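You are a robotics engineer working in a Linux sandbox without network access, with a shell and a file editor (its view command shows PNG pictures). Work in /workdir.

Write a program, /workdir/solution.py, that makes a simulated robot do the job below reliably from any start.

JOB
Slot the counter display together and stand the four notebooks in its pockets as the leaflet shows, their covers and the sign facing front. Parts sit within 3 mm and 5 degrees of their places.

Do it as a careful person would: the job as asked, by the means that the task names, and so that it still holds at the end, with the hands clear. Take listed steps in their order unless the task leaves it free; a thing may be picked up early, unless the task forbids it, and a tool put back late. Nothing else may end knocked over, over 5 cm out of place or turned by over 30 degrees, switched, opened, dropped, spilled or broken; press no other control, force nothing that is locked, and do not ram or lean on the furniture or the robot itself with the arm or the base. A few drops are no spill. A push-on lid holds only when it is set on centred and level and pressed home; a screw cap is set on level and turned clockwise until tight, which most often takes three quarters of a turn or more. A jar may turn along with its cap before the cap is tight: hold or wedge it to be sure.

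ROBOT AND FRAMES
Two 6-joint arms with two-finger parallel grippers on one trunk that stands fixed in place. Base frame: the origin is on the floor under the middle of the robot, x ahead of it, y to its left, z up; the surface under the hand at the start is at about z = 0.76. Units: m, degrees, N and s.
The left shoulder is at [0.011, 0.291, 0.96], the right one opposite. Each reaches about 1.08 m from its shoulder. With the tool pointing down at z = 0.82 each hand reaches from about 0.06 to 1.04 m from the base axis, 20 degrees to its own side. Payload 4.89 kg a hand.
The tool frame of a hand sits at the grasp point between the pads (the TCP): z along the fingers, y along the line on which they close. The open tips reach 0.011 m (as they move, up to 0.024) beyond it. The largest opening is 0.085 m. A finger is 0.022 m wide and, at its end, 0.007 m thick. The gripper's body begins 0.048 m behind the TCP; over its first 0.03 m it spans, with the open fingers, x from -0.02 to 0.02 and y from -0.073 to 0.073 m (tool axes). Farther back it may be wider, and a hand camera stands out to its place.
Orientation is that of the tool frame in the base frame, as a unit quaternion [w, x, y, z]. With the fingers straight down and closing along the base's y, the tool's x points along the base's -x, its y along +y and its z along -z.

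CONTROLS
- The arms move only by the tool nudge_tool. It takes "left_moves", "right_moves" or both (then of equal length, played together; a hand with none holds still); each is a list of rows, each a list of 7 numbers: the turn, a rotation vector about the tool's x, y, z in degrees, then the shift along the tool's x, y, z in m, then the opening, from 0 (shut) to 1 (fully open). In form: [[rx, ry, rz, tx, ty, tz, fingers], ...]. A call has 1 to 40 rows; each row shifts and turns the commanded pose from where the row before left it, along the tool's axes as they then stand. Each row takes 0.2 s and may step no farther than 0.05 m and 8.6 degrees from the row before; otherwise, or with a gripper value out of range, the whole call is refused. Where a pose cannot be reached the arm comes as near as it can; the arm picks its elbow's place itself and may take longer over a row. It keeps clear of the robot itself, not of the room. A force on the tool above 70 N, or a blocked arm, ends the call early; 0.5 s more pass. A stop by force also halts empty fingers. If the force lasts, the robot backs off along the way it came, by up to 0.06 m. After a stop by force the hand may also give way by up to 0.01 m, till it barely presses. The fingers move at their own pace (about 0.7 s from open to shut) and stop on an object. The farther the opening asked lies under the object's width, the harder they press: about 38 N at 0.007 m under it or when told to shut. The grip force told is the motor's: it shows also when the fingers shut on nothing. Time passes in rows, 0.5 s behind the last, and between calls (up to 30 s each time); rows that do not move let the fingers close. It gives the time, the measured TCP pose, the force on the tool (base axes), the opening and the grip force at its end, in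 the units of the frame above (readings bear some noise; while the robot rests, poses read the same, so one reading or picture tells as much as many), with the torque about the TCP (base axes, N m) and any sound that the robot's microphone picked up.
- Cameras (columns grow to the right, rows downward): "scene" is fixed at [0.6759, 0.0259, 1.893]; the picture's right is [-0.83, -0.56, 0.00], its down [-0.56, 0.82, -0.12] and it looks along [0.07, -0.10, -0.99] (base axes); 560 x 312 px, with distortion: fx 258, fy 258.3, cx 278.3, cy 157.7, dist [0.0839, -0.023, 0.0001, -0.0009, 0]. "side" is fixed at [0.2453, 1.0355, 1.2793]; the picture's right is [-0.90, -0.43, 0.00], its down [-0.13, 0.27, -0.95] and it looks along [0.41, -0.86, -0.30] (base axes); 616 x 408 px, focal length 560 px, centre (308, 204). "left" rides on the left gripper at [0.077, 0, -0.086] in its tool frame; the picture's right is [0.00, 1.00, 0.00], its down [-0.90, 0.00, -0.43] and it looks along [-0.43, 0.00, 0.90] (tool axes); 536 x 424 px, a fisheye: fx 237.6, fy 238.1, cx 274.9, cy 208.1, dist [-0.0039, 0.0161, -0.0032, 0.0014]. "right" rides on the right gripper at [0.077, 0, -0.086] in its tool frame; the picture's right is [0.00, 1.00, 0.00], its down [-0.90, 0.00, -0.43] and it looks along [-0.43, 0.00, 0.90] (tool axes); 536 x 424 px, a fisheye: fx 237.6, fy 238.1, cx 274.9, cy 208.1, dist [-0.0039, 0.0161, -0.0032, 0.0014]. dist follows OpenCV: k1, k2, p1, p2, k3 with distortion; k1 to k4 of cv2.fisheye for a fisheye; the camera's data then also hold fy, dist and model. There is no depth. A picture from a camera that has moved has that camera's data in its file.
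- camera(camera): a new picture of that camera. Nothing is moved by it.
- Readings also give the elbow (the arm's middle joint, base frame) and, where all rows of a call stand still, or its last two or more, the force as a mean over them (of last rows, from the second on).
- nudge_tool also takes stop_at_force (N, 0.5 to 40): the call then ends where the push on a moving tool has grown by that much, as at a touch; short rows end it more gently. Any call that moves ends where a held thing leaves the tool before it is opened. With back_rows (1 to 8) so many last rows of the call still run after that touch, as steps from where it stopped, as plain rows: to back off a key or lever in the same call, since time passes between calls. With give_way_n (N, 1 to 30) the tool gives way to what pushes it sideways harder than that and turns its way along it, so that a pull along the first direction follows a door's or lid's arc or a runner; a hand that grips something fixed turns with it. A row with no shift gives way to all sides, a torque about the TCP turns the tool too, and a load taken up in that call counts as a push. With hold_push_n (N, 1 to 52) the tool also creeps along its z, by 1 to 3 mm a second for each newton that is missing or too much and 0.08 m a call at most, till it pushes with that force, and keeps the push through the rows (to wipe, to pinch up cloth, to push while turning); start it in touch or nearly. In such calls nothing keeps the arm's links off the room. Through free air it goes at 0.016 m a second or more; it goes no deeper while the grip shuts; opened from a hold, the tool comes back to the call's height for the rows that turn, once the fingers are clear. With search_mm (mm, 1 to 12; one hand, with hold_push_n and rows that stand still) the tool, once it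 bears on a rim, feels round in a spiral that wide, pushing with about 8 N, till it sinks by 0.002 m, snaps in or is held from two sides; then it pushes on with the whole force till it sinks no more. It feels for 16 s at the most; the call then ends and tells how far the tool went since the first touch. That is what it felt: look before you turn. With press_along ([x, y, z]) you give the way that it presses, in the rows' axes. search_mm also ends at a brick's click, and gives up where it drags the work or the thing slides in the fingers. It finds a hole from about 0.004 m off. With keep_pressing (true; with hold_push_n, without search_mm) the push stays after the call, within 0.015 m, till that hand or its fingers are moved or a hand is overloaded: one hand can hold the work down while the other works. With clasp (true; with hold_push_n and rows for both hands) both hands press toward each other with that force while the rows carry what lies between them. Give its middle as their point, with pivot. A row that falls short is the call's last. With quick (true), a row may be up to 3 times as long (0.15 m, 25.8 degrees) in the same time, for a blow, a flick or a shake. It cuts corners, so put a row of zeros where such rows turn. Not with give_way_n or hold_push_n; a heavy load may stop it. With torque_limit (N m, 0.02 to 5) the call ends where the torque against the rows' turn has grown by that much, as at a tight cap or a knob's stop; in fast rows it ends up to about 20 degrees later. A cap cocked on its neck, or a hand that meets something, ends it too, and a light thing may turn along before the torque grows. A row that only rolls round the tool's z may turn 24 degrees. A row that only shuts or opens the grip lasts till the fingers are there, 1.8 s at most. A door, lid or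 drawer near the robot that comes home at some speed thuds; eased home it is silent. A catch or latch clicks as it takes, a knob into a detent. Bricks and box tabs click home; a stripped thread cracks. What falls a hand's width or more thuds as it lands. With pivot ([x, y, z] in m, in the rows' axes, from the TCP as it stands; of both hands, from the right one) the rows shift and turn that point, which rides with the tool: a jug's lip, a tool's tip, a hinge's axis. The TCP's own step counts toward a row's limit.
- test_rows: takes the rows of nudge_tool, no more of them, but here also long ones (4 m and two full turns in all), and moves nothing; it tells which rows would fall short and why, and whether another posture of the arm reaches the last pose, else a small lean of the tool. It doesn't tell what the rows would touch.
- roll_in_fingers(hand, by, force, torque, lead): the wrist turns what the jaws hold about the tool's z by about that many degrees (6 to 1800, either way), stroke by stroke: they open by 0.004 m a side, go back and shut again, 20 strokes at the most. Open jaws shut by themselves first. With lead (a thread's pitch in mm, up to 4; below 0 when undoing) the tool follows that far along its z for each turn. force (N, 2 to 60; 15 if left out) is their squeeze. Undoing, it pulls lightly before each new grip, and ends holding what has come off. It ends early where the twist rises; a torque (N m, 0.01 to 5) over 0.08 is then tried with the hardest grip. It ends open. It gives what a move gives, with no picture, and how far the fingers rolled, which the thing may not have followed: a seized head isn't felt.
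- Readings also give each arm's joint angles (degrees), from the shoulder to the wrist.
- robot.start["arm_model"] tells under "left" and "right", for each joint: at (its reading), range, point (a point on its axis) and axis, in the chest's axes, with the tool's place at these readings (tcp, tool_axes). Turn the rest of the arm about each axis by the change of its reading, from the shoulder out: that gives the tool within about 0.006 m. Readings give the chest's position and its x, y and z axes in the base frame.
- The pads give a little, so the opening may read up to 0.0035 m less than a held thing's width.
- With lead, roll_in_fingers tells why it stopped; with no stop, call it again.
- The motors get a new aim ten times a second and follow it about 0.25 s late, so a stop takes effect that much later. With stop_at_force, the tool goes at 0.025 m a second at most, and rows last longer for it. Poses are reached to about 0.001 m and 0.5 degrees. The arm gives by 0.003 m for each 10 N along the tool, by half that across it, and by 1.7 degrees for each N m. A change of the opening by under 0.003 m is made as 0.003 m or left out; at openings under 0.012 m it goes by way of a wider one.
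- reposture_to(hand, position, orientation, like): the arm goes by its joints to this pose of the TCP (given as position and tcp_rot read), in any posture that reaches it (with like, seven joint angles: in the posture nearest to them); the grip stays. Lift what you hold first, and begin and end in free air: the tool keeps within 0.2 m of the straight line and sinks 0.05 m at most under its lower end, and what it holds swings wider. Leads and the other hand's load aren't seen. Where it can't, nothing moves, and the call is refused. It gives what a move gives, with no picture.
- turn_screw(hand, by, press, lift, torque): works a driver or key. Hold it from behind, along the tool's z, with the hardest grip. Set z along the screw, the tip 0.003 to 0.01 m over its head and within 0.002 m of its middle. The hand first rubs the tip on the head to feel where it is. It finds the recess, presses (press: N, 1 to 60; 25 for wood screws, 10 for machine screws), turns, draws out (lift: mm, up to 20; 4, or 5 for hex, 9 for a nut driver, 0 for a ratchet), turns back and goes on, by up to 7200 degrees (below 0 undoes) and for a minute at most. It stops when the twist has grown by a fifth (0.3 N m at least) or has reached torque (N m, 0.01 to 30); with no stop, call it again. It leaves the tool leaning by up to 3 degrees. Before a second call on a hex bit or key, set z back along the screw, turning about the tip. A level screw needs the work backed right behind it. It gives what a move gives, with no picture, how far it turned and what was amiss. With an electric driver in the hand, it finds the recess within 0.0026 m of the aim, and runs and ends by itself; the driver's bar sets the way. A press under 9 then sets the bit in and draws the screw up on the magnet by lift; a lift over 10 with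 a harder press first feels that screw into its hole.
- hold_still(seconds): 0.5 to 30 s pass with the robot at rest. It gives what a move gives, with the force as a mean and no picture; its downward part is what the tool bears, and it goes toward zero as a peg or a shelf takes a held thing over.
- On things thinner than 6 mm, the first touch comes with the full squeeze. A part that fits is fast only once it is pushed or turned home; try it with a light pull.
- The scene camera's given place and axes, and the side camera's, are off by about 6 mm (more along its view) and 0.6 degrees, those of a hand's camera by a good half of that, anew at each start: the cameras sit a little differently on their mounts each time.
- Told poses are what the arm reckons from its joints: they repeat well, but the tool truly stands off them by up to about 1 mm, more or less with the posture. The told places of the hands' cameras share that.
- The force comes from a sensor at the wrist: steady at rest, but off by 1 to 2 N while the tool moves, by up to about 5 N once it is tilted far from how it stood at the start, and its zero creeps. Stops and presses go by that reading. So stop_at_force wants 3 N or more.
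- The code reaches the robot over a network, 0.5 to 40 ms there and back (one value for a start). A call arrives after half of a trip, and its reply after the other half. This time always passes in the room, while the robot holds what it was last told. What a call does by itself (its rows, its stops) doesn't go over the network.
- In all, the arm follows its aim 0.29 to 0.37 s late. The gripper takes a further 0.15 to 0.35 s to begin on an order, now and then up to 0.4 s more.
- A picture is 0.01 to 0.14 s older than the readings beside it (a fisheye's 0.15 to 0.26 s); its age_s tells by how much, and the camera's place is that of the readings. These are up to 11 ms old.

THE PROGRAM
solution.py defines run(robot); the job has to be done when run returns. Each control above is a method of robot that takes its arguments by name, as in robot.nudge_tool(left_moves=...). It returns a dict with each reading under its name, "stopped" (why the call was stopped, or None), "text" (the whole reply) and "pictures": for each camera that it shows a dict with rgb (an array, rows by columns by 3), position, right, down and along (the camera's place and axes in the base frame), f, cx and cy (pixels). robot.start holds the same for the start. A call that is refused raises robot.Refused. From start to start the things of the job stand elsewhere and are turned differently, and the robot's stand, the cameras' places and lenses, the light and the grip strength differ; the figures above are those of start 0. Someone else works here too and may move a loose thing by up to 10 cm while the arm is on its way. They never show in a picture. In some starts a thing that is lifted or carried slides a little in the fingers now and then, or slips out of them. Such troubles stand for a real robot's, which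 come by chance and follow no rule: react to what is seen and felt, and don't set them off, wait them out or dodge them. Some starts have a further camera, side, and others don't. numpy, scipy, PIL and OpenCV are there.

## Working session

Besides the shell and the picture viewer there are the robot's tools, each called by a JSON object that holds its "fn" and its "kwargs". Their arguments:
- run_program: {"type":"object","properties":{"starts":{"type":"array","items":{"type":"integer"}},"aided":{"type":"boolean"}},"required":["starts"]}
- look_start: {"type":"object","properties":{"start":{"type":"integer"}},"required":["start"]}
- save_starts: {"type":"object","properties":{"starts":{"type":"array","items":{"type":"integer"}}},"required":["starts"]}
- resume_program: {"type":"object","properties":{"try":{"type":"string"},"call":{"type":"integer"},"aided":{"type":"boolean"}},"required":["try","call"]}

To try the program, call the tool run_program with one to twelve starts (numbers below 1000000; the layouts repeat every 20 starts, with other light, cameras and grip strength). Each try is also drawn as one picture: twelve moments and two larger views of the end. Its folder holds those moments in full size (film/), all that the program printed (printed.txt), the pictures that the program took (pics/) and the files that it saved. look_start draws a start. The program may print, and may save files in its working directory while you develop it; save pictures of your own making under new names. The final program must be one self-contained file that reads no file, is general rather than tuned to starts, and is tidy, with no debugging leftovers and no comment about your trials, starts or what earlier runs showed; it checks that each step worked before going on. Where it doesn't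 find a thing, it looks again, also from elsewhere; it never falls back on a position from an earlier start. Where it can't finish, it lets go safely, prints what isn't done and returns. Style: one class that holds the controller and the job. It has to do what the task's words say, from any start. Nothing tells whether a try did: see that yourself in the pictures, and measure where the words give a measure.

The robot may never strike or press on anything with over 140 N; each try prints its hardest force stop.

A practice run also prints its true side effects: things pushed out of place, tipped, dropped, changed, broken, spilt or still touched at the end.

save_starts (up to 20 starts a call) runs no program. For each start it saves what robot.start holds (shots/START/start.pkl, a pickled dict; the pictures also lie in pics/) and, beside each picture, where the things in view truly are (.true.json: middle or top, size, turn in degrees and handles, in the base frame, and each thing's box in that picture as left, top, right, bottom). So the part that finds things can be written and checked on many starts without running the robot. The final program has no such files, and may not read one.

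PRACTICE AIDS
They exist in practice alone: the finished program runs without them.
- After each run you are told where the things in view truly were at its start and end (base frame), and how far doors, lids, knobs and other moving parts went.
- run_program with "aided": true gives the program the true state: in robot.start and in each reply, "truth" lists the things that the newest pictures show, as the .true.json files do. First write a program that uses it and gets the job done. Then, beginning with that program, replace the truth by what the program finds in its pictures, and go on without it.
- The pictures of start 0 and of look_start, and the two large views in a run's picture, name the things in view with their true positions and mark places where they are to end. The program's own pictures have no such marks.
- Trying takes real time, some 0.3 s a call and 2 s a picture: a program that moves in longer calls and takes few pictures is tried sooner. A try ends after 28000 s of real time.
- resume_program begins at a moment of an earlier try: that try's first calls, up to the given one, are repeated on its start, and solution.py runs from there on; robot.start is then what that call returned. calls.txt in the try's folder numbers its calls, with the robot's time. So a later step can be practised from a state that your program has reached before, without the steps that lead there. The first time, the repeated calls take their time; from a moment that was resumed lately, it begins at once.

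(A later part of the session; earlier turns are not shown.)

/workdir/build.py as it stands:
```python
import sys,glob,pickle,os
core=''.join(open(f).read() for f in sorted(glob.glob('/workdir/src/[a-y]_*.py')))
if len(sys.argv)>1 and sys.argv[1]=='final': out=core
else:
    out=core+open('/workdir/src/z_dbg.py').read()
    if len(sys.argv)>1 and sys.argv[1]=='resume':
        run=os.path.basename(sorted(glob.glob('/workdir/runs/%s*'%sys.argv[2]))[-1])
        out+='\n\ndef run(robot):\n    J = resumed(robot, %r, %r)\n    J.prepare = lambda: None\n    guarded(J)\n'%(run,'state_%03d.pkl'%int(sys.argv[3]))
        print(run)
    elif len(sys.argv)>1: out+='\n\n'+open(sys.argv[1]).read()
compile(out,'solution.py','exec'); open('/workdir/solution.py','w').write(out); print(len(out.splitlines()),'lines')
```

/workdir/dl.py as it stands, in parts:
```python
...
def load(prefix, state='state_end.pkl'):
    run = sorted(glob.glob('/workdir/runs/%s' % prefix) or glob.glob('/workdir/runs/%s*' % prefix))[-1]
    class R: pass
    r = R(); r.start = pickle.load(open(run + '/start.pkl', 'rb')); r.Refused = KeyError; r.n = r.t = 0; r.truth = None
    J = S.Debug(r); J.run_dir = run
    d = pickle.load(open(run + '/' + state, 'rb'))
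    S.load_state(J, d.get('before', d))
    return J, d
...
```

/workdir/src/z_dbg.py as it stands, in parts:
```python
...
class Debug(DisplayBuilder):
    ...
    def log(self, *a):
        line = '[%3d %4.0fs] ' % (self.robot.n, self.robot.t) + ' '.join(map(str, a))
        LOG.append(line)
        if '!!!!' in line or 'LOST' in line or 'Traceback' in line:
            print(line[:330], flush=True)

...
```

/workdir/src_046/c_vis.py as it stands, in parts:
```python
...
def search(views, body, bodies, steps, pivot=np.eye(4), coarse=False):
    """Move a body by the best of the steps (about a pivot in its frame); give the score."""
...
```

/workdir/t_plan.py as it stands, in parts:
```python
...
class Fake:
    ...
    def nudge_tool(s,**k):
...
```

```bash
cd /workdir && sed -n 1,293p src/a_geo.py
```

```text
"""Slot the counter display together and stand the four notebooks in its pockets.

The kit is modelled as extruded outlines. The hand cameras are calibrated on the display's
base; racks and parts are found by their colours and measured by their edges. One hand
sets each part while the other watches, and every step is checked in new pictures.
"""
from functools import lru_cache
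from itertools import chain, islice, product
from types import SimpleNamespace as Record

import cv2
import numpy as np
from scipy.sparse.csgraph import dijkstra
from scipy.spatial import KDTree
from scipy.spatial.distance import cdist
from scipy.spatial.transform import Rotation

MM = 0.001
DEG = np.pi / 180
HANDS = ("left", "right")
OTHER = {"left": "right", "right": "left"}
SIDE = {"left": 1, "right": -1}
TABLE = 0.76
FULL_GAP = 0.0853
FINGER_ROOM = 13 * MM
UP = np.array([0.0, 0.0, 1.0])


# ---------------------------------------------------------------- poses

def frame(place=(0, 0, 0), axes=None):
    pose = np.eye(4)
    pose[:3, 3] = place
    if axes is not None:
        pose[:3, :3] = axes
    return pose


def shift(x=0.0, y=0.0, z=0.0):
    return frame((x, y, z))


def turn(axis, degrees):
    return frame(axes=Rotation.from_euler(axis, degrees, degrees=True).as_matrix())


def inverse(pose):
    return np.linalg.inv(pose)


def carry(pose, points):
    """Points moved by a pose, or by each pose of a stack."""
    if pose.ndim == 3:
        return points @ pose[:, :3, :3].transpose(0, 2, 1) + pose[:, None, :3, 3]
    return np.asarray(points) @ pose[:3, :3].T + pose[:3, 3]


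def to_pose(step):
    """Pose (or stack of poses) from shifts followed by rotation vectors."""
    step = np.asarray(step, float)
    pose = np.zeros(step.shape[:-1] + (4, 4))
    pose[..., :3, :3] = Rotation.from_rotvec(step[..., 3:]).as_matrix()
    pose[..., :3, 3] = step[..., :3]
    pose[..., 3, 3] = 1
    return pose


def to_step(pose):
    return np.r_[pose[:3, 3], Rotation.from_matrix(pose[:3, :3]).as_rotvec()]


def apart(first, second):
    """Distance (m) and angle (degrees) between two poses."""
    step = to_step(inverse(first) @ second)
    return np.linalg.norm(step[:3]), np.linalg.norm(step[3:]) / DEG


def turned(poses, pose):
    """Angles (radians) by which each pose of a stack is turned from one pose."""
    return np.arccos(np.clip((np.sum(poses[:, :3, :3] * pose[:3, :3], (1, 2)) - 1) / 2, -1, 1))


def between(first, second, share):
    return first @ to_pose(to_step(inverse(first) @ second) * share)


def unit(vectors):
    return vectors / (np.linalg.norm(vectors, axis=-1, keepdims=True) + 1e-12)


def spread(shifts, turns):
    """Six standard deviations from mm and degrees."""
    return np.r_[np.broadcast_to(shifts, 3) * MM, np.broadcast_to(turns, 3) * DEG]


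def lattice(*axes):
    return np.stack(np.meshgrid(*axes, indexing="ij"), -1).reshape(-1, len(axes))


def around(limit, step):
    count = int(round(limit / step))
    return np.arange(-count, count + 1) * step


def middles(low, high, step):
    count = max(1, int(round((high - low) / step)))
    return low + (np.arange(count) + 0.5) * (high - low) / count


DOWN = frame(axes=np.diag([-1.0, 1.0, -1.0]))
STILL = np.eye(4)[None]


# ---------------------------------------------------------------- shapes

CELL = 0.25 * MM
RIM = 12
SKIN = 5 * MM


def solid(outline, y0, y1):
    """An outline in x and z (counter-clockwise) extruded along y, with its distance field."""
    low, high = outline.min(0), outline.max(0)
    field = None
    if len(outline) > 4:
        size = np.ceil((high - low) / CELL).astype(int) + 2 * RIM + 1
        mask = np.zeros(size[::-1], np.uint8)
        cv2.fillPoly(mask, [np.round((outline - low) / CELL).astype(np.int32) + RIM], 1)
        outside = cv2.distanceTransform(1 - mask, cv2.DIST_L2, 5)
        field = (outside - np.maximum(cv2.distanceTransform(mask, cv2.DIST_L2, 5) - 1, 0)) * CELL
    return Record(low=np.array([low[0], y0, low[1]]), high=np.array([high[0], y1, high[1]]),
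                  field=field)


def outline_distance(block, x, z):
    rows, columns = block.field.shape
    column = np.clip((x - block.low[0]) / CELL + RIM + 0.5, 0, columns - 1).astype(int)
    row = np.clip((z - block.low[2]) / CELL + RIM + 0.5, 0, rows - 1).astype(int)
    return block.field[row, column]


def solid_distance(block, points):
    beyond = np.maximum(block.low - points, points - block.high)
    flat = np.maximum(beyond[..., 0], beyond[..., 2])
    if block.field is not None:
        flat = np.maximum(flat, outline_distance(block, points[..., 0], points[..., 2]))
    corner = np.hypot(np.maximum(beyond[..., 0], 0), np.maximum(beyond[..., 2], 0))
    flat = np.where(flat > 0, np.maximum(flat, corner), flat)
    across = beyond[..., 1]
    return (np.hypot(np.maximum(flat, 0), np.maximum(across, 0))
            + np.minimum(np.maximum(flat, across), 0))


def edge_samples(start, end, normal, other_normal, step=3 * MM):
    """Rows of point, direction and the two faces' normals along one edge."""
    start, end = np.asarray(start, float), np.asarray(end, float)
    length = np.linalg.norm(end - start)
    way = (end - start) / length
    return [[start + way * along, way, normal, other_normal]
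            for along in middles(0.5 * MM, length - 0.5 * MM, step)]


def prism(outline_mm, y0_mm, y1_mm, colour, rim_colour=None):
    """A shape: solids, samples along the edges, and coloured samples on the faces."""
    outline, y0, y1 = np.array(outline_mm, float) * MM, y0_mm * MM, y1_mm * MM
    block = solid(outline, y0, y1)
    block.colour = colour
    corners = np.insert(outline, 1, 0, axis=1)
    ways = unit(np.roll(corners, -1, 0) - corners)
    outward = np.stack([ways[:, 2], ways[:, 1], -ways[:, 0]], 1)
    across = np.array([0.0, 1.0, 0.0])
    edges, skin, colours = [], [], []
    for i, (a, b) in enumerate(zip(corners, np.roll(corners, -1, 0))):
        edges += edge_samples(a + y0 * across, b + y0 * across, outward[i], -across)
        edges += edge_samples(a + y1 * across, b + y1 * across, outward[i], across)
        if outward[i] @ ways[i - 1] > 0.3:
            edges += edge_samples(a + y0 * across, a + y1 * across, outward[i], outward[i - 1])
        for along, y in lattice(middles(0, np.linalg.norm(b - a), SKIN), middles(y0, y1, SKIN)):
            skin.append([a + along * ways[i] + y * across, outward[i]])
            colours.append(rim_colour or colour)
    for x, z in lattice(middles(block.low[0], block.high[0], SKIN),
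                        middles(block.low[2], block.high[2], SKIN)):
        if block.field is None or outline_distance(block, x, z) < -MM:
            skin += [[(x, y0, z), -across], [(x, y1, z), across]]
            colours += [colour, colour]
    return Record(solids=[block], low=block.low, high=block.high, edges=np.array(edges),
                  skin=np.array(skin), colours=np.array(colours), two_tone=rim_colour is not None,
                  prints=[])


def box(x, y, z, colour, rim_colour=None):
    return prism([(x[0], z[0]), (x[1], z[0]), (x[1], z[1]), (x[0], z[1])], *y, colour, rim_colour)


def patch(x, y, z):
    """Points on a printed patch of a face."""
    return lattice(middles(*x, 2), [y], middles(*z, 2)) * MM


def joined(*shapes):
    return Record(solids=[block for shape in shapes for block in shape.solids],
                  low=np.min([shape.low for shape in shapes], 0),
                  high=np.max([shape.high for shape in shapes], 0),
                  edges=np.concatenate([shape.edges for shape in shapes]),
                  skin=np.concatenate([shape.skin for shape in shapes]),
                  colours=np.concatenate([shape.colours for shape in shapes]), two_tone=False)


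# ---------------------------------------------------------------- the kit (mm)

BASE_TOP = 20
RISER_TOP = 50
TAB = 16
HALF_SLOT = 2.3
CHEEK_PLACES = (103, 0, -103)
CHEEK_SLOTS = {"low panel": (-32, 20), "medium panel": (-16, 28), "tall panel": (0, 36),
               "sign": (30, 40)}
PANEL_HEIGHTS = {"low panel": 55, "medium panel": 80, "tall panel": 105, "sign": 225}
# A little ahead of its pocket's middle a notebook has no room to stay leaning.
POCKETS = {"green": (-24.25, -51.5, BASE_TOP), "red": (-24.25, 51.5, BASE_TOP),
           "purple": (-8.25, -51.5, RISER_TOP), "orange": (-8.25, 51.5, RISER_TOP)}
RACK_FLOOR = 8


def base_shape():
    shape = joined(box((-60, 60), (-125, 125), (0, BASE_TOP), "blue"),
                   box((-11.8, -4.2), (14.5, 88.5), (BASE_TOP, RISER_TOP), "wood"),
                   box((-11.8, -4.2), (-88.5, -14.5), (BASE_TOP, RISER_TOP), "wood"))
    slots = []
    for y in CHEEK_PLACES:
        corners = MM * np.array([(-25.3, y - HALF_SLOT, BASE_TOP), (25.3, y - HALF_SLOT, BASE_TOP),
                                 (25.3, y + HALF_SLOT, BASE_TOP), (-25.3, y + HALF_SLOT, BASE_TOP)])
        for a, b in zip(corners, np.roll(corners, -1, 0)):
            slots += edge_samples(a, b, UP, UP)
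    shape.edges = np.concatenate([shape.edges[shape.edges[:, 0, 2] > 5 * MM], slots])
    return shape


def cheek_shape():
    def top(x):
        return min(96, 50 + 0.762 * (x + 46))

    outline = [(-46, TAB), (-25, TAB), (-25, 4), (-22.5, 0), (22.5, 0), (25, 4), (25, TAB),
               (46, TAB), (46, 92), (44, 96)]
    for x, depth in reversed(CHEEK_SLOTS.values()):
        back, front = x + HALF_SLOT, x - HALF_SLOT
        outline += [(back + 2, top(back)), (back, top(back) - 4), (back, TAB + depth),
                    (front, TAB + depth), (front, top(front) - 4), (front - 2, top(front))]
    return prism(outline + [(-44, 50), (-46, 46)], -2, 2, "wood")


def panel_shape(name):
    height, depth = PANEL_HEIGHTS[name], CHEEK_SLOTS[name][1]
    outline = [(-118, 4), (-116, 0)]
    for x in sorted(CHEEK_PLACES):
        left, right = x - HALF_SLOT, x + HALF_SLOT
        outline += [(left - 2, 0), (left, 4), (left, depth), (right, depth), (right, 4),
                    (right + 2, 0)]
    outline += [(116, 0), (118, 4), (118, height - 6), (112, height), (-112, height),
                (-118, height - 6)]
    shape = prism(outline, -2, 2, "blue" if name == "sign" else "white")
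    shape.prints = [patch((-90, 10), -2, (186, 210))] if name == "sign" else []
    return shape


def notebook_shape(colour):
    """A notebook; on the left its covers end within the spiral."""
    shape = box((-47, 47), (-3.5, 3.5), (0, 146), colour, "white")
    spine = [edge_samples((-41.5 * MM, 3.5 * MM * side, 0), (-41.5 * MM, 3.5 * MM * side, 0.146),
                          (0, side, 0), (0, side, 0)) for side in (-1, 1)]
    shape.edges = np.concatenate([shape.edges[shape.edges[:, 0, 0] > -38 * MM], *spine])
    shape.colours[shape.skin[:, 0, 0] < -38 * MM] = "any"
    shape.prints = [patch((2, 38), -3.5, (11, 21)), patch((-22, 28), 3.5, (113, 129)),
                    patch((-44, -38), -3.5, (8, 138)), patch((-44, -38), 3.5, (8, 138))]
    return shape


def leaflet_shape():
    """The leaning leaflet on its foot; only its face is looked for."""
    shape = prism([(0, 0), (200, 0), (156, 268), (152, 270), (0, 6)], -210, 210, "cream")
    face = np.array([-0.866, 0.0, 0.5])
    shape.edges = shape.edges[(shape.edges[:, 2:] @ face).max(1) > 0.99]
    on_face = np.nonzero(shape.skin[:, 1] @ face > 0.99)[0][::3]
    shape.skin, shape.colours = shape.skin[on_face], shape.colours[on_face]
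    return shape


def rack_shape(half_width, half_length, height, seats, half_gap):
    """A wooden floor with blocks between the seats."""
    walls = [seats[0] - 15] + [y + s * half_gap for y in seats for s in (-1, 1)] + [seats[-1] + 15]
    floor = box((-half_width, half_width), (-half_length, half_length), (0, RACK_FLOOR), "wood")
    return joined(floor, *[box((-half_width, half_width), ends, (RACK_FLOOR, height), "wood")
                           for ends in zip(walls[::2], walls[1::2])])
```

```bash
cd /workdir && cat t_stats.py; python3 t_stats.py 043 046 2>&1 | tail -40; python3 - <<'E'
import pickle,glob
for run in ('046_start117','051_start117'):
    last=None
    for f in sorted(glob.glob('/workdir/runs/%s/view_*.pkl'%run)):
        T=pickle.load(open(f,'rb'))['truth'] or []
        s=[(t['name'].split()[0],t['centre'],t.get('tilt')) for t in T if t['name'] in('red display notebook','display base')]
        if s!=last and any(x[0]=='red' for x in s): print(run,f[-7:-4],s)
        last=s
E
```

```text
import glob,re,sys,numpy as np
pat=sys.argv[1:] or ['02']
names=['left cheek','middle cheek','right cheek','low panel','medium panel','tall panel','sign','green notebook','red notebook','purple notebook','orange notebook']
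for d in sorted(sum([glob.glob('/workdir/runs/%s*/log.txt'%p) for p in pat],[])):
    L=open(d).read()
    row=[];worst=0
    for n in names:
        m=re.search(r'final %s \[(.*?)\] tilt (\S+)'%n,L)
        if not m: break
        v=np.array(m[1].split(),float); worst=max(worst,np.linalg.norm(v))
        row.append('%4.1f,%4.1f,%4.1f t%s'%(*v,m[2]) if np.abs(v).max()<9 else '      ---       ')
    else:
        print(d.split('/')[-2].ljust(12),'%5.1f'%worst,'|'.join(row))
043_start102   1.7 -1.0,-1.0, 0.0 t1| 0.0,-1.0, 0.0 t1| 0.0,-1.0, 0.0 t1| 0.0, 0.0, 0.5 t1| 0.0, 0.0,-0.0 t1| 0.0, 0.0, 0.5 t0|-0.0, 0.0, 0.5 t0|-0.8,-0.5, 0.0 t0| 0.2,-0.5, 0.0 t0|-0.8, 0.5, 0.0 t0|-0.8,-1.5, 0.0 t0
043_start103   2.3  0.0,-1.0, 0.0 t2| 0.0,-1.0, 0.0 t1| 0.0,-1.0, 0.0 t1| 0.0, 0.0, 0.5 t1| 0.0, 0.0,-0.0 t1| 0.0,-1.0, 0.5 t0| 0.0,-1.0, 0.5 t0|-0.8, 0.5, 0.0 t0|-0.8, 0.5, 0.0 t0|-1.8, 1.5, 0.0 t0| 0.2,-0.5, 0.0 t0
043_start104 390.1  0.0,-1.0, 0.0 t2| 0.0,-1.0, 0.0 t1| 0.0,-1.0, 0.0 t1| 0.0, 0.0, 0.5 t2| 0.0,-1.0,-0.0 t1| 0.0,-1.0, 0.5 t0|      ---       |      ---       |      ---       |      ---       |      ---       
043_start105   2.0  0.0,-2.0, 0.0 t2| 0.0,-1.0, 0.0 t1| 0.0,-1.0, 0.0 t1| 0.0,-1.0, 0.5 t2| 0.0,-1.0,-0.0 t0| 0.0,-1.0, 0.5 t1|-0.0,-1.0, 0.5 t0|-0.8,-0.5, 0.0 t0|-0.8,-0.5, 0.0 t0|-1.8,-0.5, 0.0 t0|-1.8,-0.5, 0.0 t0
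043_start106   2.0  0.0,-0.0, 0.0 t1| 0.0, 0.0, 0.0 t1| 0.0, 0.0, 0.0 t1| 0.0, 0.0, 0.5 t1| 0.0, 0.0,-0.0 t1| 0.0, 0.0, 0.5 t0| 0.0, 0.0, 0.5 t0| 1.2, 0.5, 0.0 t0| 1.2,-1.5, 0.0 t0| 1.2, 0.5, 0.0 t0| 1.2, 0.5, 0.0 t0
043_start107   2.5  1.0, 0.0, 0.0 t1| 1.0, 0.0, 0.0 t0| 1.0, 0.0, 0.0 t1| 1.0, 0.0, 0.5 t2| 1.0, 0.0,-0.0 t1| 1.0, 0.0, 0.5 t1| 1.0, 0.0, 0.5 t0| 0.2,-0.5, 0.0 t0| 0.2,-2.5, 0.0 t0| 0.2,-0.5, 0.0 t0|-0.8,-0.5, 0.0 t0
043_start108   1.5  0.0,-1.0, 0.0 t1| 1.0,-1.0, 0.0 t1| 1.0,-1.0, 0.0 t1| 0.0, 0.0, 0.5 t1| 1.0, 0.0,-0.0 t1| 1.0,-1.0, 0.5 t1| 0.0,-1.0, 0.5 t0| 0.2,-1.5, 0.0 t0| 0.2,-0.5, 0.0 t0| 0.2,-0.5, 0.0 t0| 1.2,-0.5, 0.0 t0
043_start109 287.0  1.0,-1.0, 0.0 t2| 1.0,-1.0, 0.0 t1| 0.0,-1.0, 0.0 t1| 1.0, 0.0, 0.5 t2| 1.0, 0.0,-0.0 t2| 1.0,-1.0, 0.5 t1|      ---       | 1.2, 0.5, 0.0 t0|      ---       |      ---       |      ---       
046_start110   1.5  0.0,-1.0, 0.0 t1| 1.0,-1.0, 0.0 t1| 1.0,-1.0, 0.0 t1| 0.0,-1.0, 0.5 t1| 0.0,-1.0,-0.0 t2| 1.0,-1.0, 0.5 t1|-0.0, 0.0, 0.5 t0| 0.2, 0.5, 0.0 t0| 1.2, 0.5, 0.0 t0| 0.2, 0.5, 0.0 t0| 0.2, 0.5, 0.0 t0
046_start111   1.5  0.0,-1.0, 0.0 t1| 0.0,-1.0, 0.0 t1| 0.0,-1.0, 0.0 t1| 0.0, 0.0, 0.5 t2| 0.0,-1.0,-0.0 t2| 0.0,-1.0, 0.5 t1| 0.0,-1.0, 0.5 t0| 0.2,-0.5, 0.0 t0|-0.8,-0.5, 0.0 t0| 0.2,-0.5, 0.0 t0| 0.2,-1.5, 0.0 t0
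046_start112   1.1  0.0,-1.0, 0.0 t1| 0.0,-1.0, 0.0 t1| 0.0,-1.0, 0.0 t0| 0.0,-1.0, 0.5 t2| 0.0,-1.0,-0.0 t1| 0.0,-1.0, 0.5 t1| 0.0,-1.0, 0.5 t0|-0.8,-0.5, 0.0 t0| 0.2,-0.5, 0.0 t0| 0.2, 0.5, 0.0 t0|-0.8,-0.5, 0.0 t0
046_start113   2.9  0.2,-1.0, 0.0 t1| 1.0,-1.0, 0.0 t1| 0.8,-1.0, 0.0 t1|-0.0,-0.6, 0.5 t2| 1.0,-0.3,-0.0 t2| 1.0,-1.0, 0.5 t1| 1.0,-1.5, 0.5 t0| 1.1,-0.9, 0.0 t0| 0.3,-2.9, 0.0 t0| 1.1,-1.6, 0.0 t0| 1.4,-1.6, 0.0 t0
046_start114  34.4  0.0,-1.0, 0.0 t1| 0.0,-1.0, 0.0 t1| 0.0,-1.0, 0.0 t1| 0.0,-1.0, 0.5 t1|-1.0,-1.0,-0.0 t1| 0.0,-1.0, 0.5 t1| 0.0,-1.0, 0.5 t0|-0.8, 0.5, 0.0 t0| 0.2,-0.5, 0.0 t0|      ---       |-0.8,-2.5, 0.0 t0
046_start117 371.2  0.0,-2.0, 0.0 t2| 0.0,-2.0, 0.0 t2| 0.0,-2.0, 0.0 t2| 0.0,-1.0, 0.5 t1| 0.0,-1.0,-0.0 t0| 0.0,-1.0, 0.5 t1|      ---       | 1.2,-0.5, 0.0 t0| 0.2,-3.5, 0.0 t0|      ---       |      ---       
046_start118   3.3  0.0,-1.0, 0.0 t1| 0.0,-1.0, 0.0 t1| 1.0,-1.0, 0.0 t1| 0.0, 0.0, 0.5 t2| 0.0,-1.0,-0.0 t2| 0.0,-1.0, 0.5 t1| 1.0,-1.0, 0.5 t0| 0.2,-0.5, 0.0 t0| 0.2, 0.5, 0.0 t0| 3.2,-0.5, 0.0 t0|-0.8,-0.5, 0.0 t0
046_start124   2.6 -1.0,-1.0, 0.0 t1| 0.0,-1.0, 0.0 t1| 1.0,-1.0, 0.0 t1| 0.0,-1.0, 0.5 t1| 0.0,-1.0,-0.0 t1| 0.0,-1.0, 0.5 t1|-0.0,-1.0, 0.5 t0|-0.8,-2.5, 0.0 t0|-0.8,-0.5, 0.0 t0|-0.8,-0.5, 0.0 t0|-1.8,-0.5, 0.0 t0
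046_start117 001 [('red', [0.723, -0.251, 0.841], 0), ('display', [0.7, 0.12, 0.785], 0)]
046_start117 059 [('red', [0.723, -0.251, 0.841], 0)]
046_start117 060 [('red', [0.723, -0.251, 0.841], 0), ('display', [0.7, 0.12, 0.785], 0)]
046_start117 073 [('red', [0.723, -0.251, 0.841], 0)]
046_start117 074 [('red', [0.723, -0.251, 0.841], 0), ('display', [0.7, 0.12, 0.785], 0)]
046_start117 081 [('red', [0.723, -0.251, 0.841], 0)]
046_start117 082 [('red', [0.723, -0.251, 0.841], 0), ('display', [0.7, 0.12, 0.785], 0)]
046_start117 083 [('red', [0.677, 0.17, 0.978], 0), ('display', [0.7, 0.12, 0.785], 0)]
046_start117 085 [('red', [0.677, 0.17, 0.936], 0), ('display', [0.7, 0.12, 0.785], 0)]
046_start117 087 [('red', [0.676, 0.168, 0.853], 0), ('display', [0.7, 0.12, 0.785], 0)]
046_start117 089 [('red', [0.676, 0.168, 0.853], 0)]
046_start117 090 [('red', [0.676, 0.168, 0.853], 0), ('display', [0.7, 0.12, 0.785], 0)]
046_start117 095 [('red', [0.676, 0.168, 0.853], 0)]
046_start117 097 [('red', [0.676, 0.168, 0.853], 0), ('display', [0.7, 0.12, 0.785], 0)]
046_start117 099 [('red', [0.676, 0.168, 0.853], 0)]
046_start117 101 [('red', [0.676, 0.168, 0.853], 0), ('display', [0.7, 0.12, 0.785], 0)]
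046_start117 102 [('red', [0.676, 0.168, 0.853], 0)]
046_start117 105 [('red', [0.676, 0.168, 0.853], 0), ('display', [0.7, 0.12, 0.785], 0)]
046_start117 107 [('red', [0.676, 0.168, 0.853], 0)]
046_start117 109 [('red', [0.676, 0.168, 0.853], 0), ('display', [0.7, 0.12, 0.785], 0)]
046_start117 111 [('red', [0.676, 0.168, 0.853], 0)]
046_start117 113 [('red', [0.676, 0.168, 0.853], 0), ('display', [0.7, 0.12, 0.785], 0)]
046_start117 115 [('red', [0.676, 0.168, 0.853], 0)]
046_start117 117 [('red', [0.676, 0.168, 0.853], 0), ('display', [0.7, 0.12, 0.785], 0)]
051_start117 001 [('red', [0.676, 0.168, 0.853], 0), ('display', [0.7, 0.12, 0.785], 0)]
051_start117 005 [('red', [0.67, 0.172, 0.853], 7), ('display', [0.7, 0.12, 0.785], 0)]
051_start117 031 [('red', [0.67, 0.172, 0.853], 7)]
051_start117 032 [('red', [0.67, 0.172, 0.853], 7), ('display', [0.7, 0.12, 0.785], 0)]
051_start117 041 [('red', [0.67, 0.172, 0.853], 7)]
051_start117 042 [('red', [0.67, 0.172, 0.853], 7), ('display', [0.7, 0.12, 0.785], 0)]
051_start117 049 [('red', [0.672, 0.172, 0.853], 5), ('display', [0.7, 0.12, 0.785], 0)]
051_start117 052 [('red', [0.679, 0.172, 0.853], 0), ('display', [0.7, 0.12, 0.785], 0)]
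```

```bash
cd /workdir && for r in 046_start117:red 046_start113:red 043_start107:red 046_start124:green 046_start114:orange 046_start118:purple; do run=${r%:*}; c=${r#*:}; echo "== $r"; awk "/=== MOVE $c notebook to base/{f=1} f{print} /seated $c/{if(f) exit}" runs/$run/log.txt | grep -v locate | sed 's/  */ /g' | cut -c1-190; done
```

```text
== 046_start117:red
[349 1159s] === MOVE red notebook to base right x 0 z -7 lean -15 flip 1 cost 0.19
[360 1190s] grip right x 0 z -7 lean -15 flip 1 gap 7.2 force 38.0 final True
[366 1210s] hold red notebook vs seat [ 0.97 0.56 124.95] [ 0.19 -0.12 0.24] | in hand [0.95 0.06 0.45] [-0.08 -0.12 0.01] | holder [-0.25 -0.14 0.14] [ 0.01 -0.02 -0.02] sup 0.82 0.85 case 
[369 1214s] hold red notebook vs seat [ 0.8 0.57 83.41] [-0. -0.25 -0.3 ] | in hand [ 0.5 0.08 -0.32] [-0.07 -0.13 0.04] | holder [ 0.06 -0.39 0.04] [-0. -0.05 0.02] sup 0.84 0.72 case 61
[370 1218s] lower 4 vs seat [ 0.52 0.38 69.51] [-0. -0.25 -0.3 ] dF [ 0.8 0.7 -0.5]
[371 1226s] lower 4 vs seat [3.17 0.44 0.12] [-0. -0.25 -0.3 ] dF [-0.4 -0.9 1.2]
[372 1227s] send right 3 {'stop_at_force': 4} err [ 2.56 -0.46 -0.38] [0.07 0.25 0.29] F [ 0.3 -1.5 0.4] gap 7.2 []
[376 1232s] seated red notebook True [ 2.12 -2.73 -0.22] [-1.15 0.06 -0.06] sup 0.91 vs truth [-1.11 1.14 -1.07] yaw -0.2 tilt 0 case 62
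== 046_start113:red
[296 908s] === MOVE red notebook to base right x 0 z -7 lean -15 flip 1 cost 0.20
[308 942s] grip right x 0 z -7 lean -15 flip 1 gap 7.3 force 38.3 final True
[315 967s] hold red notebook vs seat [ 0.08 0.29 122.22] [ 0.05 -0.07 0.26] | in hand [ 0.48 0.2 -3.28] [-0.02 -0.19 0.19] | holder [ 0.17 -0.12 -0.07] [ 0.05 -0.04 0. ] sup 0.79 0.69 case 4
[318 972s] hold red notebook vs seat [-0.07 0.22 84.22] [ 0. -0.15 -0.29] | in hand [-0.14 0.02 0.64] [ 0.04 -0. -0.05] | holder [ 0.13 0.2 -0.23] [ 0.08 -0.01 0.01] sup 0.83 0.67 case 49
[319 977s] lower 4 vs seat [ 0.58 0.15 69.52] [ 0. -0.15 -0.29] dF [-0.5 -0.3 -0.2]
[320 984s] lower 4 vs seat [ 2.27 0.18 -1.17] [ 0.09 -0.23 -0.3 ] dF [-0.1 0.9 1.6]
[325 991s] seated red notebook True [ 1.96 0.04 -0.48] [ 0.15 -0.17 0.19] sup 0.84 vs truth [ 0.32 0.05 -1.84] yaw 0.3 tilt 0 case 50
== 043_start107:red
[327 882s] === MOVE red notebook to base right x 0 z -4 lean -15 flip 1 cost 0.19
[340 915s] grip right x 0 z -4 lean -15 flip 1 gap 7.2 force 20.7 final True
[346 936s] hold red notebook vs seat [ 0.43 0.46 123.02] [ 0.41 -0.26 -0.45] | in hand [ 0.87 -0.77 -1.28] [ 0.1 0.01 -0.25] | holder [-0.6 -0.41 0.02] [0.08 0.02 0.07] sup 0.85 0.82 case 54
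[349 940s] hold red notebook vs seat [ 0.54 0.76 83.54] [0.03 0.09 0.05] | in hand [ 0.17 -0.13 0.27] [-0.06 -0.1 -0.09] | holder [-0.28 -0.19 -0.03] [-0.04 0.02 0.02] sup 0.85 0.77 case 55
[350 943s] lower 4 vs seat [-0.04 0.89 69.74] [0.03 0.09 0.05] dF [ 0.4 -0.2 0.2]
[351 950s] lower 4 vs seat [1.68 0.93 0.14] [0.11 0.01 0.04] dF [0. 0.1 1.5]
[356 957s] seated red notebook True [ 2.99 1.12 -0.19] [ 0.64 -0.42 0.18] sup 0.85 vs truth [-1.12 0.28 -2.28] yaw 0.1 tilt 0 case 56
== 046_start124:green
[313 1024s] === MOVE green notebook to base right x 0 z -7 lean -15 flip 1 cost 0.18
[322 1051s] grip right x 0 z -7 lean -15 flip 1 gap 7.3 force 23.2 final True
[329 1073s] hold green notebook vs seat [ -3.73 -0.82 123.31] [ 0.13 -0.33 0.08] | in hand [ 0.07 -0.51 -2.07] [ 0.1 -0.11 -0.22] | holder [ 0.01 -3.44 -0.23] [ 0.08 0.08 -0.15] sup 0.72 0.7
[332 1077s] hold green notebook vs seat [ 0.19 -0.62 83.31] [-0.2 -0. 0.02] | in hand [-0.44 -0.21 0.4 ] [-0.03 0.03 -0.04] | holder [-0.04 0.56 0.12] [ 0.04 0.04 -0.02] sup 0.72 0.74 case 5
[333 1082s] lower 4 vs seat [ 0.62 -1.1 70.11] [-0.2 -0. 0.02] dF [-0.5 -0.4 -0.6]
[334 1089s] lower 4 vs seat [ 1.89 -0.79 -0.08] [-0.29 -0.09 -0.05] dF [0.6 1.3 2.1]
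[339 1096s] seated green notebook True [ 1.29 -0.74 -0.64] [ 0.07 -0.1 0.13] sup 0.80 vs truth [-0.22 0.22 -1.74] yaw 0.2 tilt 0 case 51
== 046_start114:orange
[353 1053s] === MOVE orange notebook to base right x 0 z 0 lean -15 flip 1 cost 0.50
[365 1087s] grip right x 0 z 0 lean -15 flip 1 gap 7.0 force 28.7 final True
[372 1110s] hold orange notebook vs seat [ -0.39 0.74 120.49] [ 0.09 0.11 -0.15] | in hand [ 0.47 -0.14 0.75] [-0.06 -0.08 -0.1 ] | holder [-0.03 -0.33 0.27] [-0.03 0.01 -0.05] sup 0.81 0.82
[375 1115s] hold orange notebook vs seat [-0.16 0.71 78.1 ] [ 0.14 0.21 -0.2 ] | in hand [ 0.08 -0.12 0.33] [ 0.04 0.09 -0.03] | holder [-0.32 0.14 0.03] [-0.01 0. 0.01] sup 0.81 0.84 case 6
[376 1119s] lower 4 vs seat [ 0.45 0.34 64.9 ] [ 0.14 0.21 -0.2 ] dF [-0.1 0.1 0. ]
[377 1126s] lower 4 vs seat [2.05 0.85 0.6 ] [ 0.22 0.13 -0.21] dF [-0.4 0. 1.1]
[382 1133s] seated orange notebook True [ 1.43 -1.56 0.03] [-0.23 0.03 0.2 ] sup 0.76 vs truth [-1.14 -0.76 -1.15] yaw 0.2 tilt 0 case 64
== 046_start118:purple
[366 1078s] === MOVE purple notebook to base right x 0 z 0 lean -15 flip 1 cost 0.51
[377 1110s] grip right x 0 z 0 lean -15 flip 1 gap 7.2 force 35.1 final True
[384 1133s] hold purple notebook vs seat [ -0.27 0.31 118.24] [-0.02 0.74 -0.07] | in hand [ 0.54 -0.08 -2.78] [ 0.01 0.46 -0.04] | holder [-0.29 -0.54 -0.27] [-0.01 -0.07 -0.03] sup 0.71 0.
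[387 1137s] hold purple notebook vs seat [ 0.21 -0.58 78.03] [-0.11 0.2 -0.1 ] | in hand [ 0.17 -0.07 0.1 ] [-0.05 -0.12 -0.01] | holder [-0.05 0.3 -0.18] [0.02 0.05 0.04] sup 0.74 0.82 case
[388 1141s] lower 4 vs seat [ 0.02 -0.86 64.43] [-0.19 0.12 -0.09] dF [0.5 0. 0.1]
[389 1145s] lower 4 vs seat [-1. -1.53 34.33] [-0.25 0.36 0.08] dF [-1. 0.7 1.4]
[391 1149s] lower 4 vs seat [ 2.49 -0.52 23.24] [-0.1 -0.13 -0.02] dF [ 0.1 -0.4 1.2]
[391 1149s] !!! get_past True
[392 1152s] lower 4 vs seat [2.9 0.05 0.44] [-0.02 -0.21 -0.03] dF [ 0. -0.1 -0.3]
[397 1160s] seated purple notebook True [ 0.6 -0.64 -0.06] [ 0.02 -0.29 0.14] sup 0.86 vs truth [-0.7 -0.52 -1.67] yaw 0.3 tilt 0 case 65
```

```bash
cd /workdir && python3 - <<'E'
import glob,re,numpy as np,collections
D=collections.defaultdict(list)
for f in sorted(glob.glob('/workdir/runs/04[36]*/log.txt')):
    L=open(f).read().split('\n'); lean=None; prev=None
    for l in L:
        m=re.search(r'\] grip (\w+) x (\S+) z (\S+) lean (\S+) flip (\d)',l)
        if m: lean=(m[1],int(m[4]),m[5]); prev=None
        m=re.search(r'\] lower (\d+) vs seat \[(.*?)\]',l)
        if m:
            v=np.array(m[2].split(),float)
            if prev is not None and prev[2]-v[2]>50: D[lean].append((v-prev)[:2])
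            prev=v
for k,v in sorted(D.items()): v=np.array(v); print(k,len(v),'along',np.round(v[:,0],1),'across sd %.2f'%v[:,1].std())
E
head -c 1500 runs/046_start117/calls.txt; grep -n '^371' runs/046_start117/calls.txt | cut -c1-600
cat > x43.py <<'E'
def run(robot):
    r = robot.start
    def pos(r): return np.array(r['left_position'])
    r = robot.nudge_tool(left_moves=[[0,0,0,0,0,0.01,1]]*3+[[0,0,0,0,0,0,1]]*3)
    for row in ([0.00014,0.00026,0.00044],[0.000647,0,0.002415],[-0.000647,0,-0.002415],[0.00064,0.00004,0.00106],[0.0006,0,0.0024],[-0.0006,0,-0.0024]):
      for opt in ({},{'stop_at_force':10}):
        p = pos(r)
        r = robot.nudge_tool(left_moves=[[0,0,0,*row,1]]*36+[[0,0,0,0,0,0,1]]*3, **opt)
        print(opt, np.array(row)*36e3, (pos(r)-p)*1e3*(-1,1,-1), r['stopped'])
        row = [-v for v in row]
E
python3 build.py x43.py
```

```text
('left', 0, '0') 5 along [ 2.1  1.   1.1  1.  -1.1] across sd 0.30
('left', 0, '1') 4 along [0.6 0.5 1.3 2. ] across sd 0.24
('left', 15, '0') 1 along [1.2] across sd 0.00
('left', 15, '1') 3 along [ 0.2 -1.4  0.9] across sd 0.53
('left', 30, '0') 2 along [ 1.4 -1. ] across sd 0.08
('left', 30, '1') 1 along [1.5] across sd 0.00
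('left', 45, '1') 4 along [ 0.1 -0.  -1.5 -0.7] across sd 0.14
('right', -45, '0') 1 along [0.7] across sd 0.00
('right', -30, '0') 2 along [ 1.2 -0.2] across sd 0.28
('right', -30, '1') 6 along [ 0.9  1.  -1.5  0.9 -0.8  0.4] across sd 0.53
('right', -15, '0') 2 along [-0.5 -0.8] across sd 0.50
('right', -15, '1') 10 along [ 1.4  1.7 -0.2  1.7 -0.8  1.7  0.3  1.6  2.6  1.3] across sd 0.30
('right', 0, '0') 4 along [ 0.4  0.4  0.3 -0.1] across sd 0.20
('right', 0, '1') 14 along [ 0.7  0.3  0.2 -0.9  0.3  0.  -0.7  0.1 -0.5 -0.9  0.   0.3 -0.4 -0.4] across sd 0.50
1 3.6 s nudge_tool
2 4.8 s nudge_tool
3 7.0 s nudge_tool
4 9.1 s nudge_tool
5 9.2 s camera
6 9.3 s camera
7 18.5 s nudge_tool
8 18.5 s camera
9 21.7 s nudge_tool
10 21.7 s camera
11 26.5 s nudge_tool
12 26.5 s camera
13 30.3 s nudge_tool
14 30.3 s camera
15 34.2 s nudge_tool
16 34.3 s camera
17 38.4 s nudge_tool
18 38.4 s camera
19 44.5 s nudge_tool
20 49.3 s nudge_tool
21 49.5 s camera
22 53.4 s nudge_tool
23 55.7 s nudge_tool
24 56.0 s camera
25 61.1 s nudge_tool
26 61.4 s camera
27 65.9 s nudge_tool
28 66.2 s camera
29 70.5 s nudge_tool
30 70.8 s camera
31 76.0 s nudge_tool
32 76.2 s camera
33 84.7 s nudge_tool
34 120.1 s nudge_tool
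35 120.5 s camera
36 123.8 s nudge_tool
37 129.7 s nudge_tool
38 130.0 s camera
39 132.3 s nudge_tool
40 135.3 s nudge_tool
41 137.3 s nudge_tool
42 141.8 s nudge_tool
43 149.0 s nudge_tool
44 155.7 s nudge_tool
45 155.9 s camera
46 156.4 s camera
47 160.0 s nudge_tool
48 160.2 s camera
49 160.6 s camera
50 163.0 s nudge_tool
51 169.0 s nudge_tool
52 170.4 s nudge_tool
53 172.4 s nudge_tool
54 176.1 s nudge_tool
55 181.9 s nudge_tool
56 184.2 s nudge_tool
57 186.3 s nudge_tool
58 188.9 s nudge_tool
59 191.3 s nudge_tool
60 194.6 s nudge_tool
61 196.6 s nudge_tool
62 198.6 s nudge_tool
63 204.1 s nudge_tool
64 208.8 s nudge_tool
65 209.0 s camera
66 211.6 s nudge_tool
67 217.4 s nudge_tool
68 217.6 s camera
69 219.3 s nudge_tool
70 222.4 s nudge_tool
71 224.5 s nudge_tool
72 228.9 s nudge_tool
73 234.1 s nudge_tool
74 245.6 s nudge_tool
75 247.9371:371 1225.7 s nudge_tool
2678 lines
```

{"fn": "run_program", "kwargs": {"starts": [0], "aided": true}}

```text
start 0: the program ran to its end; ended at 104 s after 13 calls; force stops 0; side effects: none; picture: runs/052_start0/film.png
truly, at the start (base frame, m): plywood cheek middle [0.843, -0.259, 0.816], turned -106.0 degrees; plywood cheek middle [0.832, -0.298, 0.816], turned -106.0 degrees; plywood cheek middle [0.82, -0.336, 0.816], turned -106.0 degrees; low cross panel middle [0.751, 0.201, 0.795], turned -62.0 degrees; medium cross panel middle [0.795, 0.224, 0.808], turned -62.0 degrees; tall cross panel middle [0.839, 0.247, 0.82], turned -62.0 degrees; display sign middle [0.881, 0.269, 0.881], turned -62.0 degrees; green display notebook middle [0.722, -0.474, 0.841], turned -103.0 degrees; purple display notebook middle [0.77, -0.485, 0.841], turned -103.0 degrees; red display notebook middle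 [0.819, -0.496, 0.841], turned -103.0 degrees; orange display notebook middle [0.868, -0.507, 0.841], turned -103.0 degrees; notebook holder middle [0.795, -0.49, 0.781], turned -103.0 degrees
truly, at the end (base frame, m): plywood cheek middle [0.843, -0.259, 0.816], turned -106.0 degrees; plywood cheek middle [0.832, -0.298, 0.816], turned -106.0 degrees; plywood cheek middle [0.82, -0.336, 0.816], turned -106.0 degrees; low cross panel middle [0.751, 0.201, 0.795], turned -62.0 degrees; medium cross panel middle [0.795, 0.224, 0.808], turned -62.0 degrees; tall cross panel middle [0.839, 0.247, 0.82], turned -62.0 degrees; display sign middle [0.881, 0.269, 0.881], turned -62.0 degrees; green display notebook middle [0.722, -0.474, 0.841], turned -103.0 degrees; purple display notebook middle [0.77, -0.485, 0.841], turned -103.0 degrees; red display notebook middle [0.819, -0.496, 0.841], turned -103.0 degrees; orange display notebook middle [0.868, -0.507, 0.841], turned -103.0 degrees; notebook holder middle [0.795, -0.49, 0.781], turned -103.0 degrees; panel holder middle [0.817, 0.235, 0.775], turned -62.0 degrees
{} [ 5.04  9.36 15.84] [ 2.8 10.6 14.7] None
{'stop_at_force': 10} [ -5.04  -9.36 -15.84] [ -2.9 -10.9 -14.7] None
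{} [23.29  0.   86.94] [21.2  0.5 86.5] None
{'stop_at_force': 10} [-23.29   0.   -86.94] [-20.8  -0.2 -86.1] None
{} [-23.29   0.   -86.94] [-22.1   0.  -86.6] None
{'stop_at_force': 10} [23.29  0.   86.94] [21.5 -0.1 86.3] None
{} [23.04  1.44 38.16] [21.6 -0.4 39.7] None
{'stop_at_force': 10} [-23.04  -1.44 -38.16] [-21.6   0.3 -39.4] None
{} [21.6  0.  86.4] [21.9 -0.3 86.3] None
{'stop_at_force': 10} [-21.6   0.  -86.4] [-21.8   1.1 -86.4] None
{} [-21.6   0.  -86.4] [-21.2  -0.8 -86.2] None
{'stop_at_force': 10} [21.6  0.  86.4] [20.9  0.1 86.3] None
```

```bash
cd /workdir && cat > x43.py <<'E'
def run(robot):
    r = robot.start
    def rot(r): return Rotation.from_quat(np.roll(r['left_tcp_rot'], -1))
    r = robot.nudge_tool(left_moves=[[0,0,0,0,0,0.01,1]]*3+[[0,0,0,0,0,0,1]]*3)
    for v in (0.14, 0.26, 0.044, 0.004, 0.349):
      for ax in (0, 2):
       for s in (1, -1):
        p = rot(r)
        row = [0,0,0]; row[ax] = s*v
        r = robot.nudge_tool(left_moves=[[*row,0,0,0,1]]*36+[[0,0,0,0,0,0,1]]*3)
        print(np.array(row)*36, (p.inv()*rot(r)).as_rotvec(degrees=True), r['stopped'])
    print(r['text'])
E
python3 build.py x43.py
```

```text
2680 lines
```

{"fn": "run_program", "kwargs": {"starts": [0], "aided": true}}

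```text
start 0: the program ran to its end; ended at 172 s after 21 calls; force stops 0; side effects: none; picture: runs/053_start0/film.png
truly, at the start (base frame, m): plywood cheek middle [0.843, -0.259, 0.816], turned -106.0 degrees; plywood cheek middle [0.832, -0.298, 0.816], turned -106.0 degrees; plywood cheek middle [0.82, -0.336, 0.816], turned -106.0 degrees; low cross panel middle [0.751, 0.201, 0.795], turned -62.0 degrees; medium cross panel middle [0.795, 0.224, 0.808], turned -62.0 degrees; tall cross panel middle [0.839, 0.247, 0.82], turned -62.0 degrees; display sign middle [0.881, 0.269, 0.881], turned -62.0 degrees; green display notebook middle [0.722, -0.474, 0.841], turned -103.0 degrees; purple display notebook middle [0.77, -0.485, 0.841], turned -103.0 degrees; red display notebook middle [0.819, -0.496, 0.841], turned -103.0 degrees; orange display notebook middle [0.868, -0.507, 0.841], turned -103.0 degrees; notebook holder middle [0.795, -0.49, 0.781], turned -103.0 degrees
truly, at the end (base frame, m): plywood cheek middle [0.843, -0.259, 0.816], turned -106.0 degrees; plywood cheek middle [0.832, -0.298, 0.816], turned -106.0 degrees; plywood cheek middle [0.82, -0.336, 0.816], turned -106.0 degrees; low cross panel middle [0.751, 0.201, 0.795], turned -62.0 degrees; medium cross panel middle [0.795, 0.224, 0.808], turned -62.0 degrees; tall cross panel middle [0.839, 0.247, 0.82], turned -62.0 degrees; display sign middle [0.881, 0.269, 0.881], turned -62.0 degrees; green display notebook middle [0.722, -0.474, 0.841], turned -103.0 degrees; purple display notebook middle [0.77, -0.485, 0.841], turned -103.0 degrees; red display notebook middle [0.819, -0.496, 0.841], turned -103.0 degrees; orange display notebook middle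 [0.868, -0.507, 0.841], turned -103.0 degrees; notebook holder middle [0.795, -0.49, 0.781], turned -103.0 degrees; panel holder middle [0.817, 0.235, 0.775], turned -62.0 degrees
[5.04 0.   0.  ] [ 5.04 -0.23  0.  ] None
[-5.04  0.    0.  ] [-5.04  0.46 -0.01] None
[0.   0.   5.04] [-0.01  0.11  5.04] None
[ 0.    0.   -5.04] [ 0.02 -0.   -5.04] None
[9.36 0.   0.  ] [ 9.29 -0.46  0.03] None
[-9.36  0.    0.  ] [-8.95  0.23 -0.01] None
[0.   0.   9.36] [-0.24 -0.32  9.4 ] None
[ 0.    0.   -9.36] [-0.02 -0.01 -9.52] None
[1.58 0.   0.  ] [ 1.15  0.23 -0.  ] None
[-1.58  0.    0.  ] [-1.15 -0.23  0.  ] None
[0.   0.   1.58] [0.   0.   1.49] None
[ 0.    0.   -1.58] [-0.   -0.   -1.49] None
[0.14 0.   0.  ] [0. 0. 0.] None
[-0.14  0.    0.  ] [0. 0. 0.] None
[0.   0.   0.14] [0. 0. 0.] None
[ 0.    0.   -0.14] [0. 0. 0.] None
[12.56  0.    0.  ] [12.4   0.01  0.09] None
[-12.56   0.     0.  ] [-12.4    0.12   0.01] None
[ 0.    0.   12.56] [ 0.13  0.01 12.52] None
[  0.     0.   -12.56] [ -0.23   0.11 -12.63] None
time: 171.6
left_position: [0.5537, 0.0866, 1.0787]
left_tcp_rot: [0.0, -0.001, 1.0, 0.0]
left_ft_force: [-0.1, 0.1, 0.2]
left_mean force: [-0.22, -0.01, 0.06]
left_wrist_torque: [-0.04, -0.03, 0.0]
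left_finger_gap: 0.0853
left_grasp_force: 0.0
left_joint angles: [21.0, 12.5, 0.0, 85.5, 98.0, 90.0, 21.1]
left_elbow: [0.1429, 0.3809, 1.3751]
right_position: [0.5441, -0.4008, 1.1066]
right_tcp_rot: [0.001, 0.0, 1.0, -0.001]
right_ft_force: [-0.1, 0.1, 0.0]
right_mean force: [0.1, -0.01, 0.02]
right_wrist_torque: [-0.02, -0.01, 0.0]
right_finger_gap: 0.0853
right_grasp_force: 0.1
right_joint angles: [-13.7, -3.3, 0.0, 98.5, 95.3, 90.1, -13.8]
right_elbow: [0.0378, -0.4071, 1.3842]
left joints allow a turn about the tool's z of: [190.0, -150.0]
chest position: [0.0002, 0.0002, 0.9598]
chest axes: [[1.0, 0.0, 0.0], [0.0, 1.0, 0.0], [0.0, 0.0, 1.0]]
```

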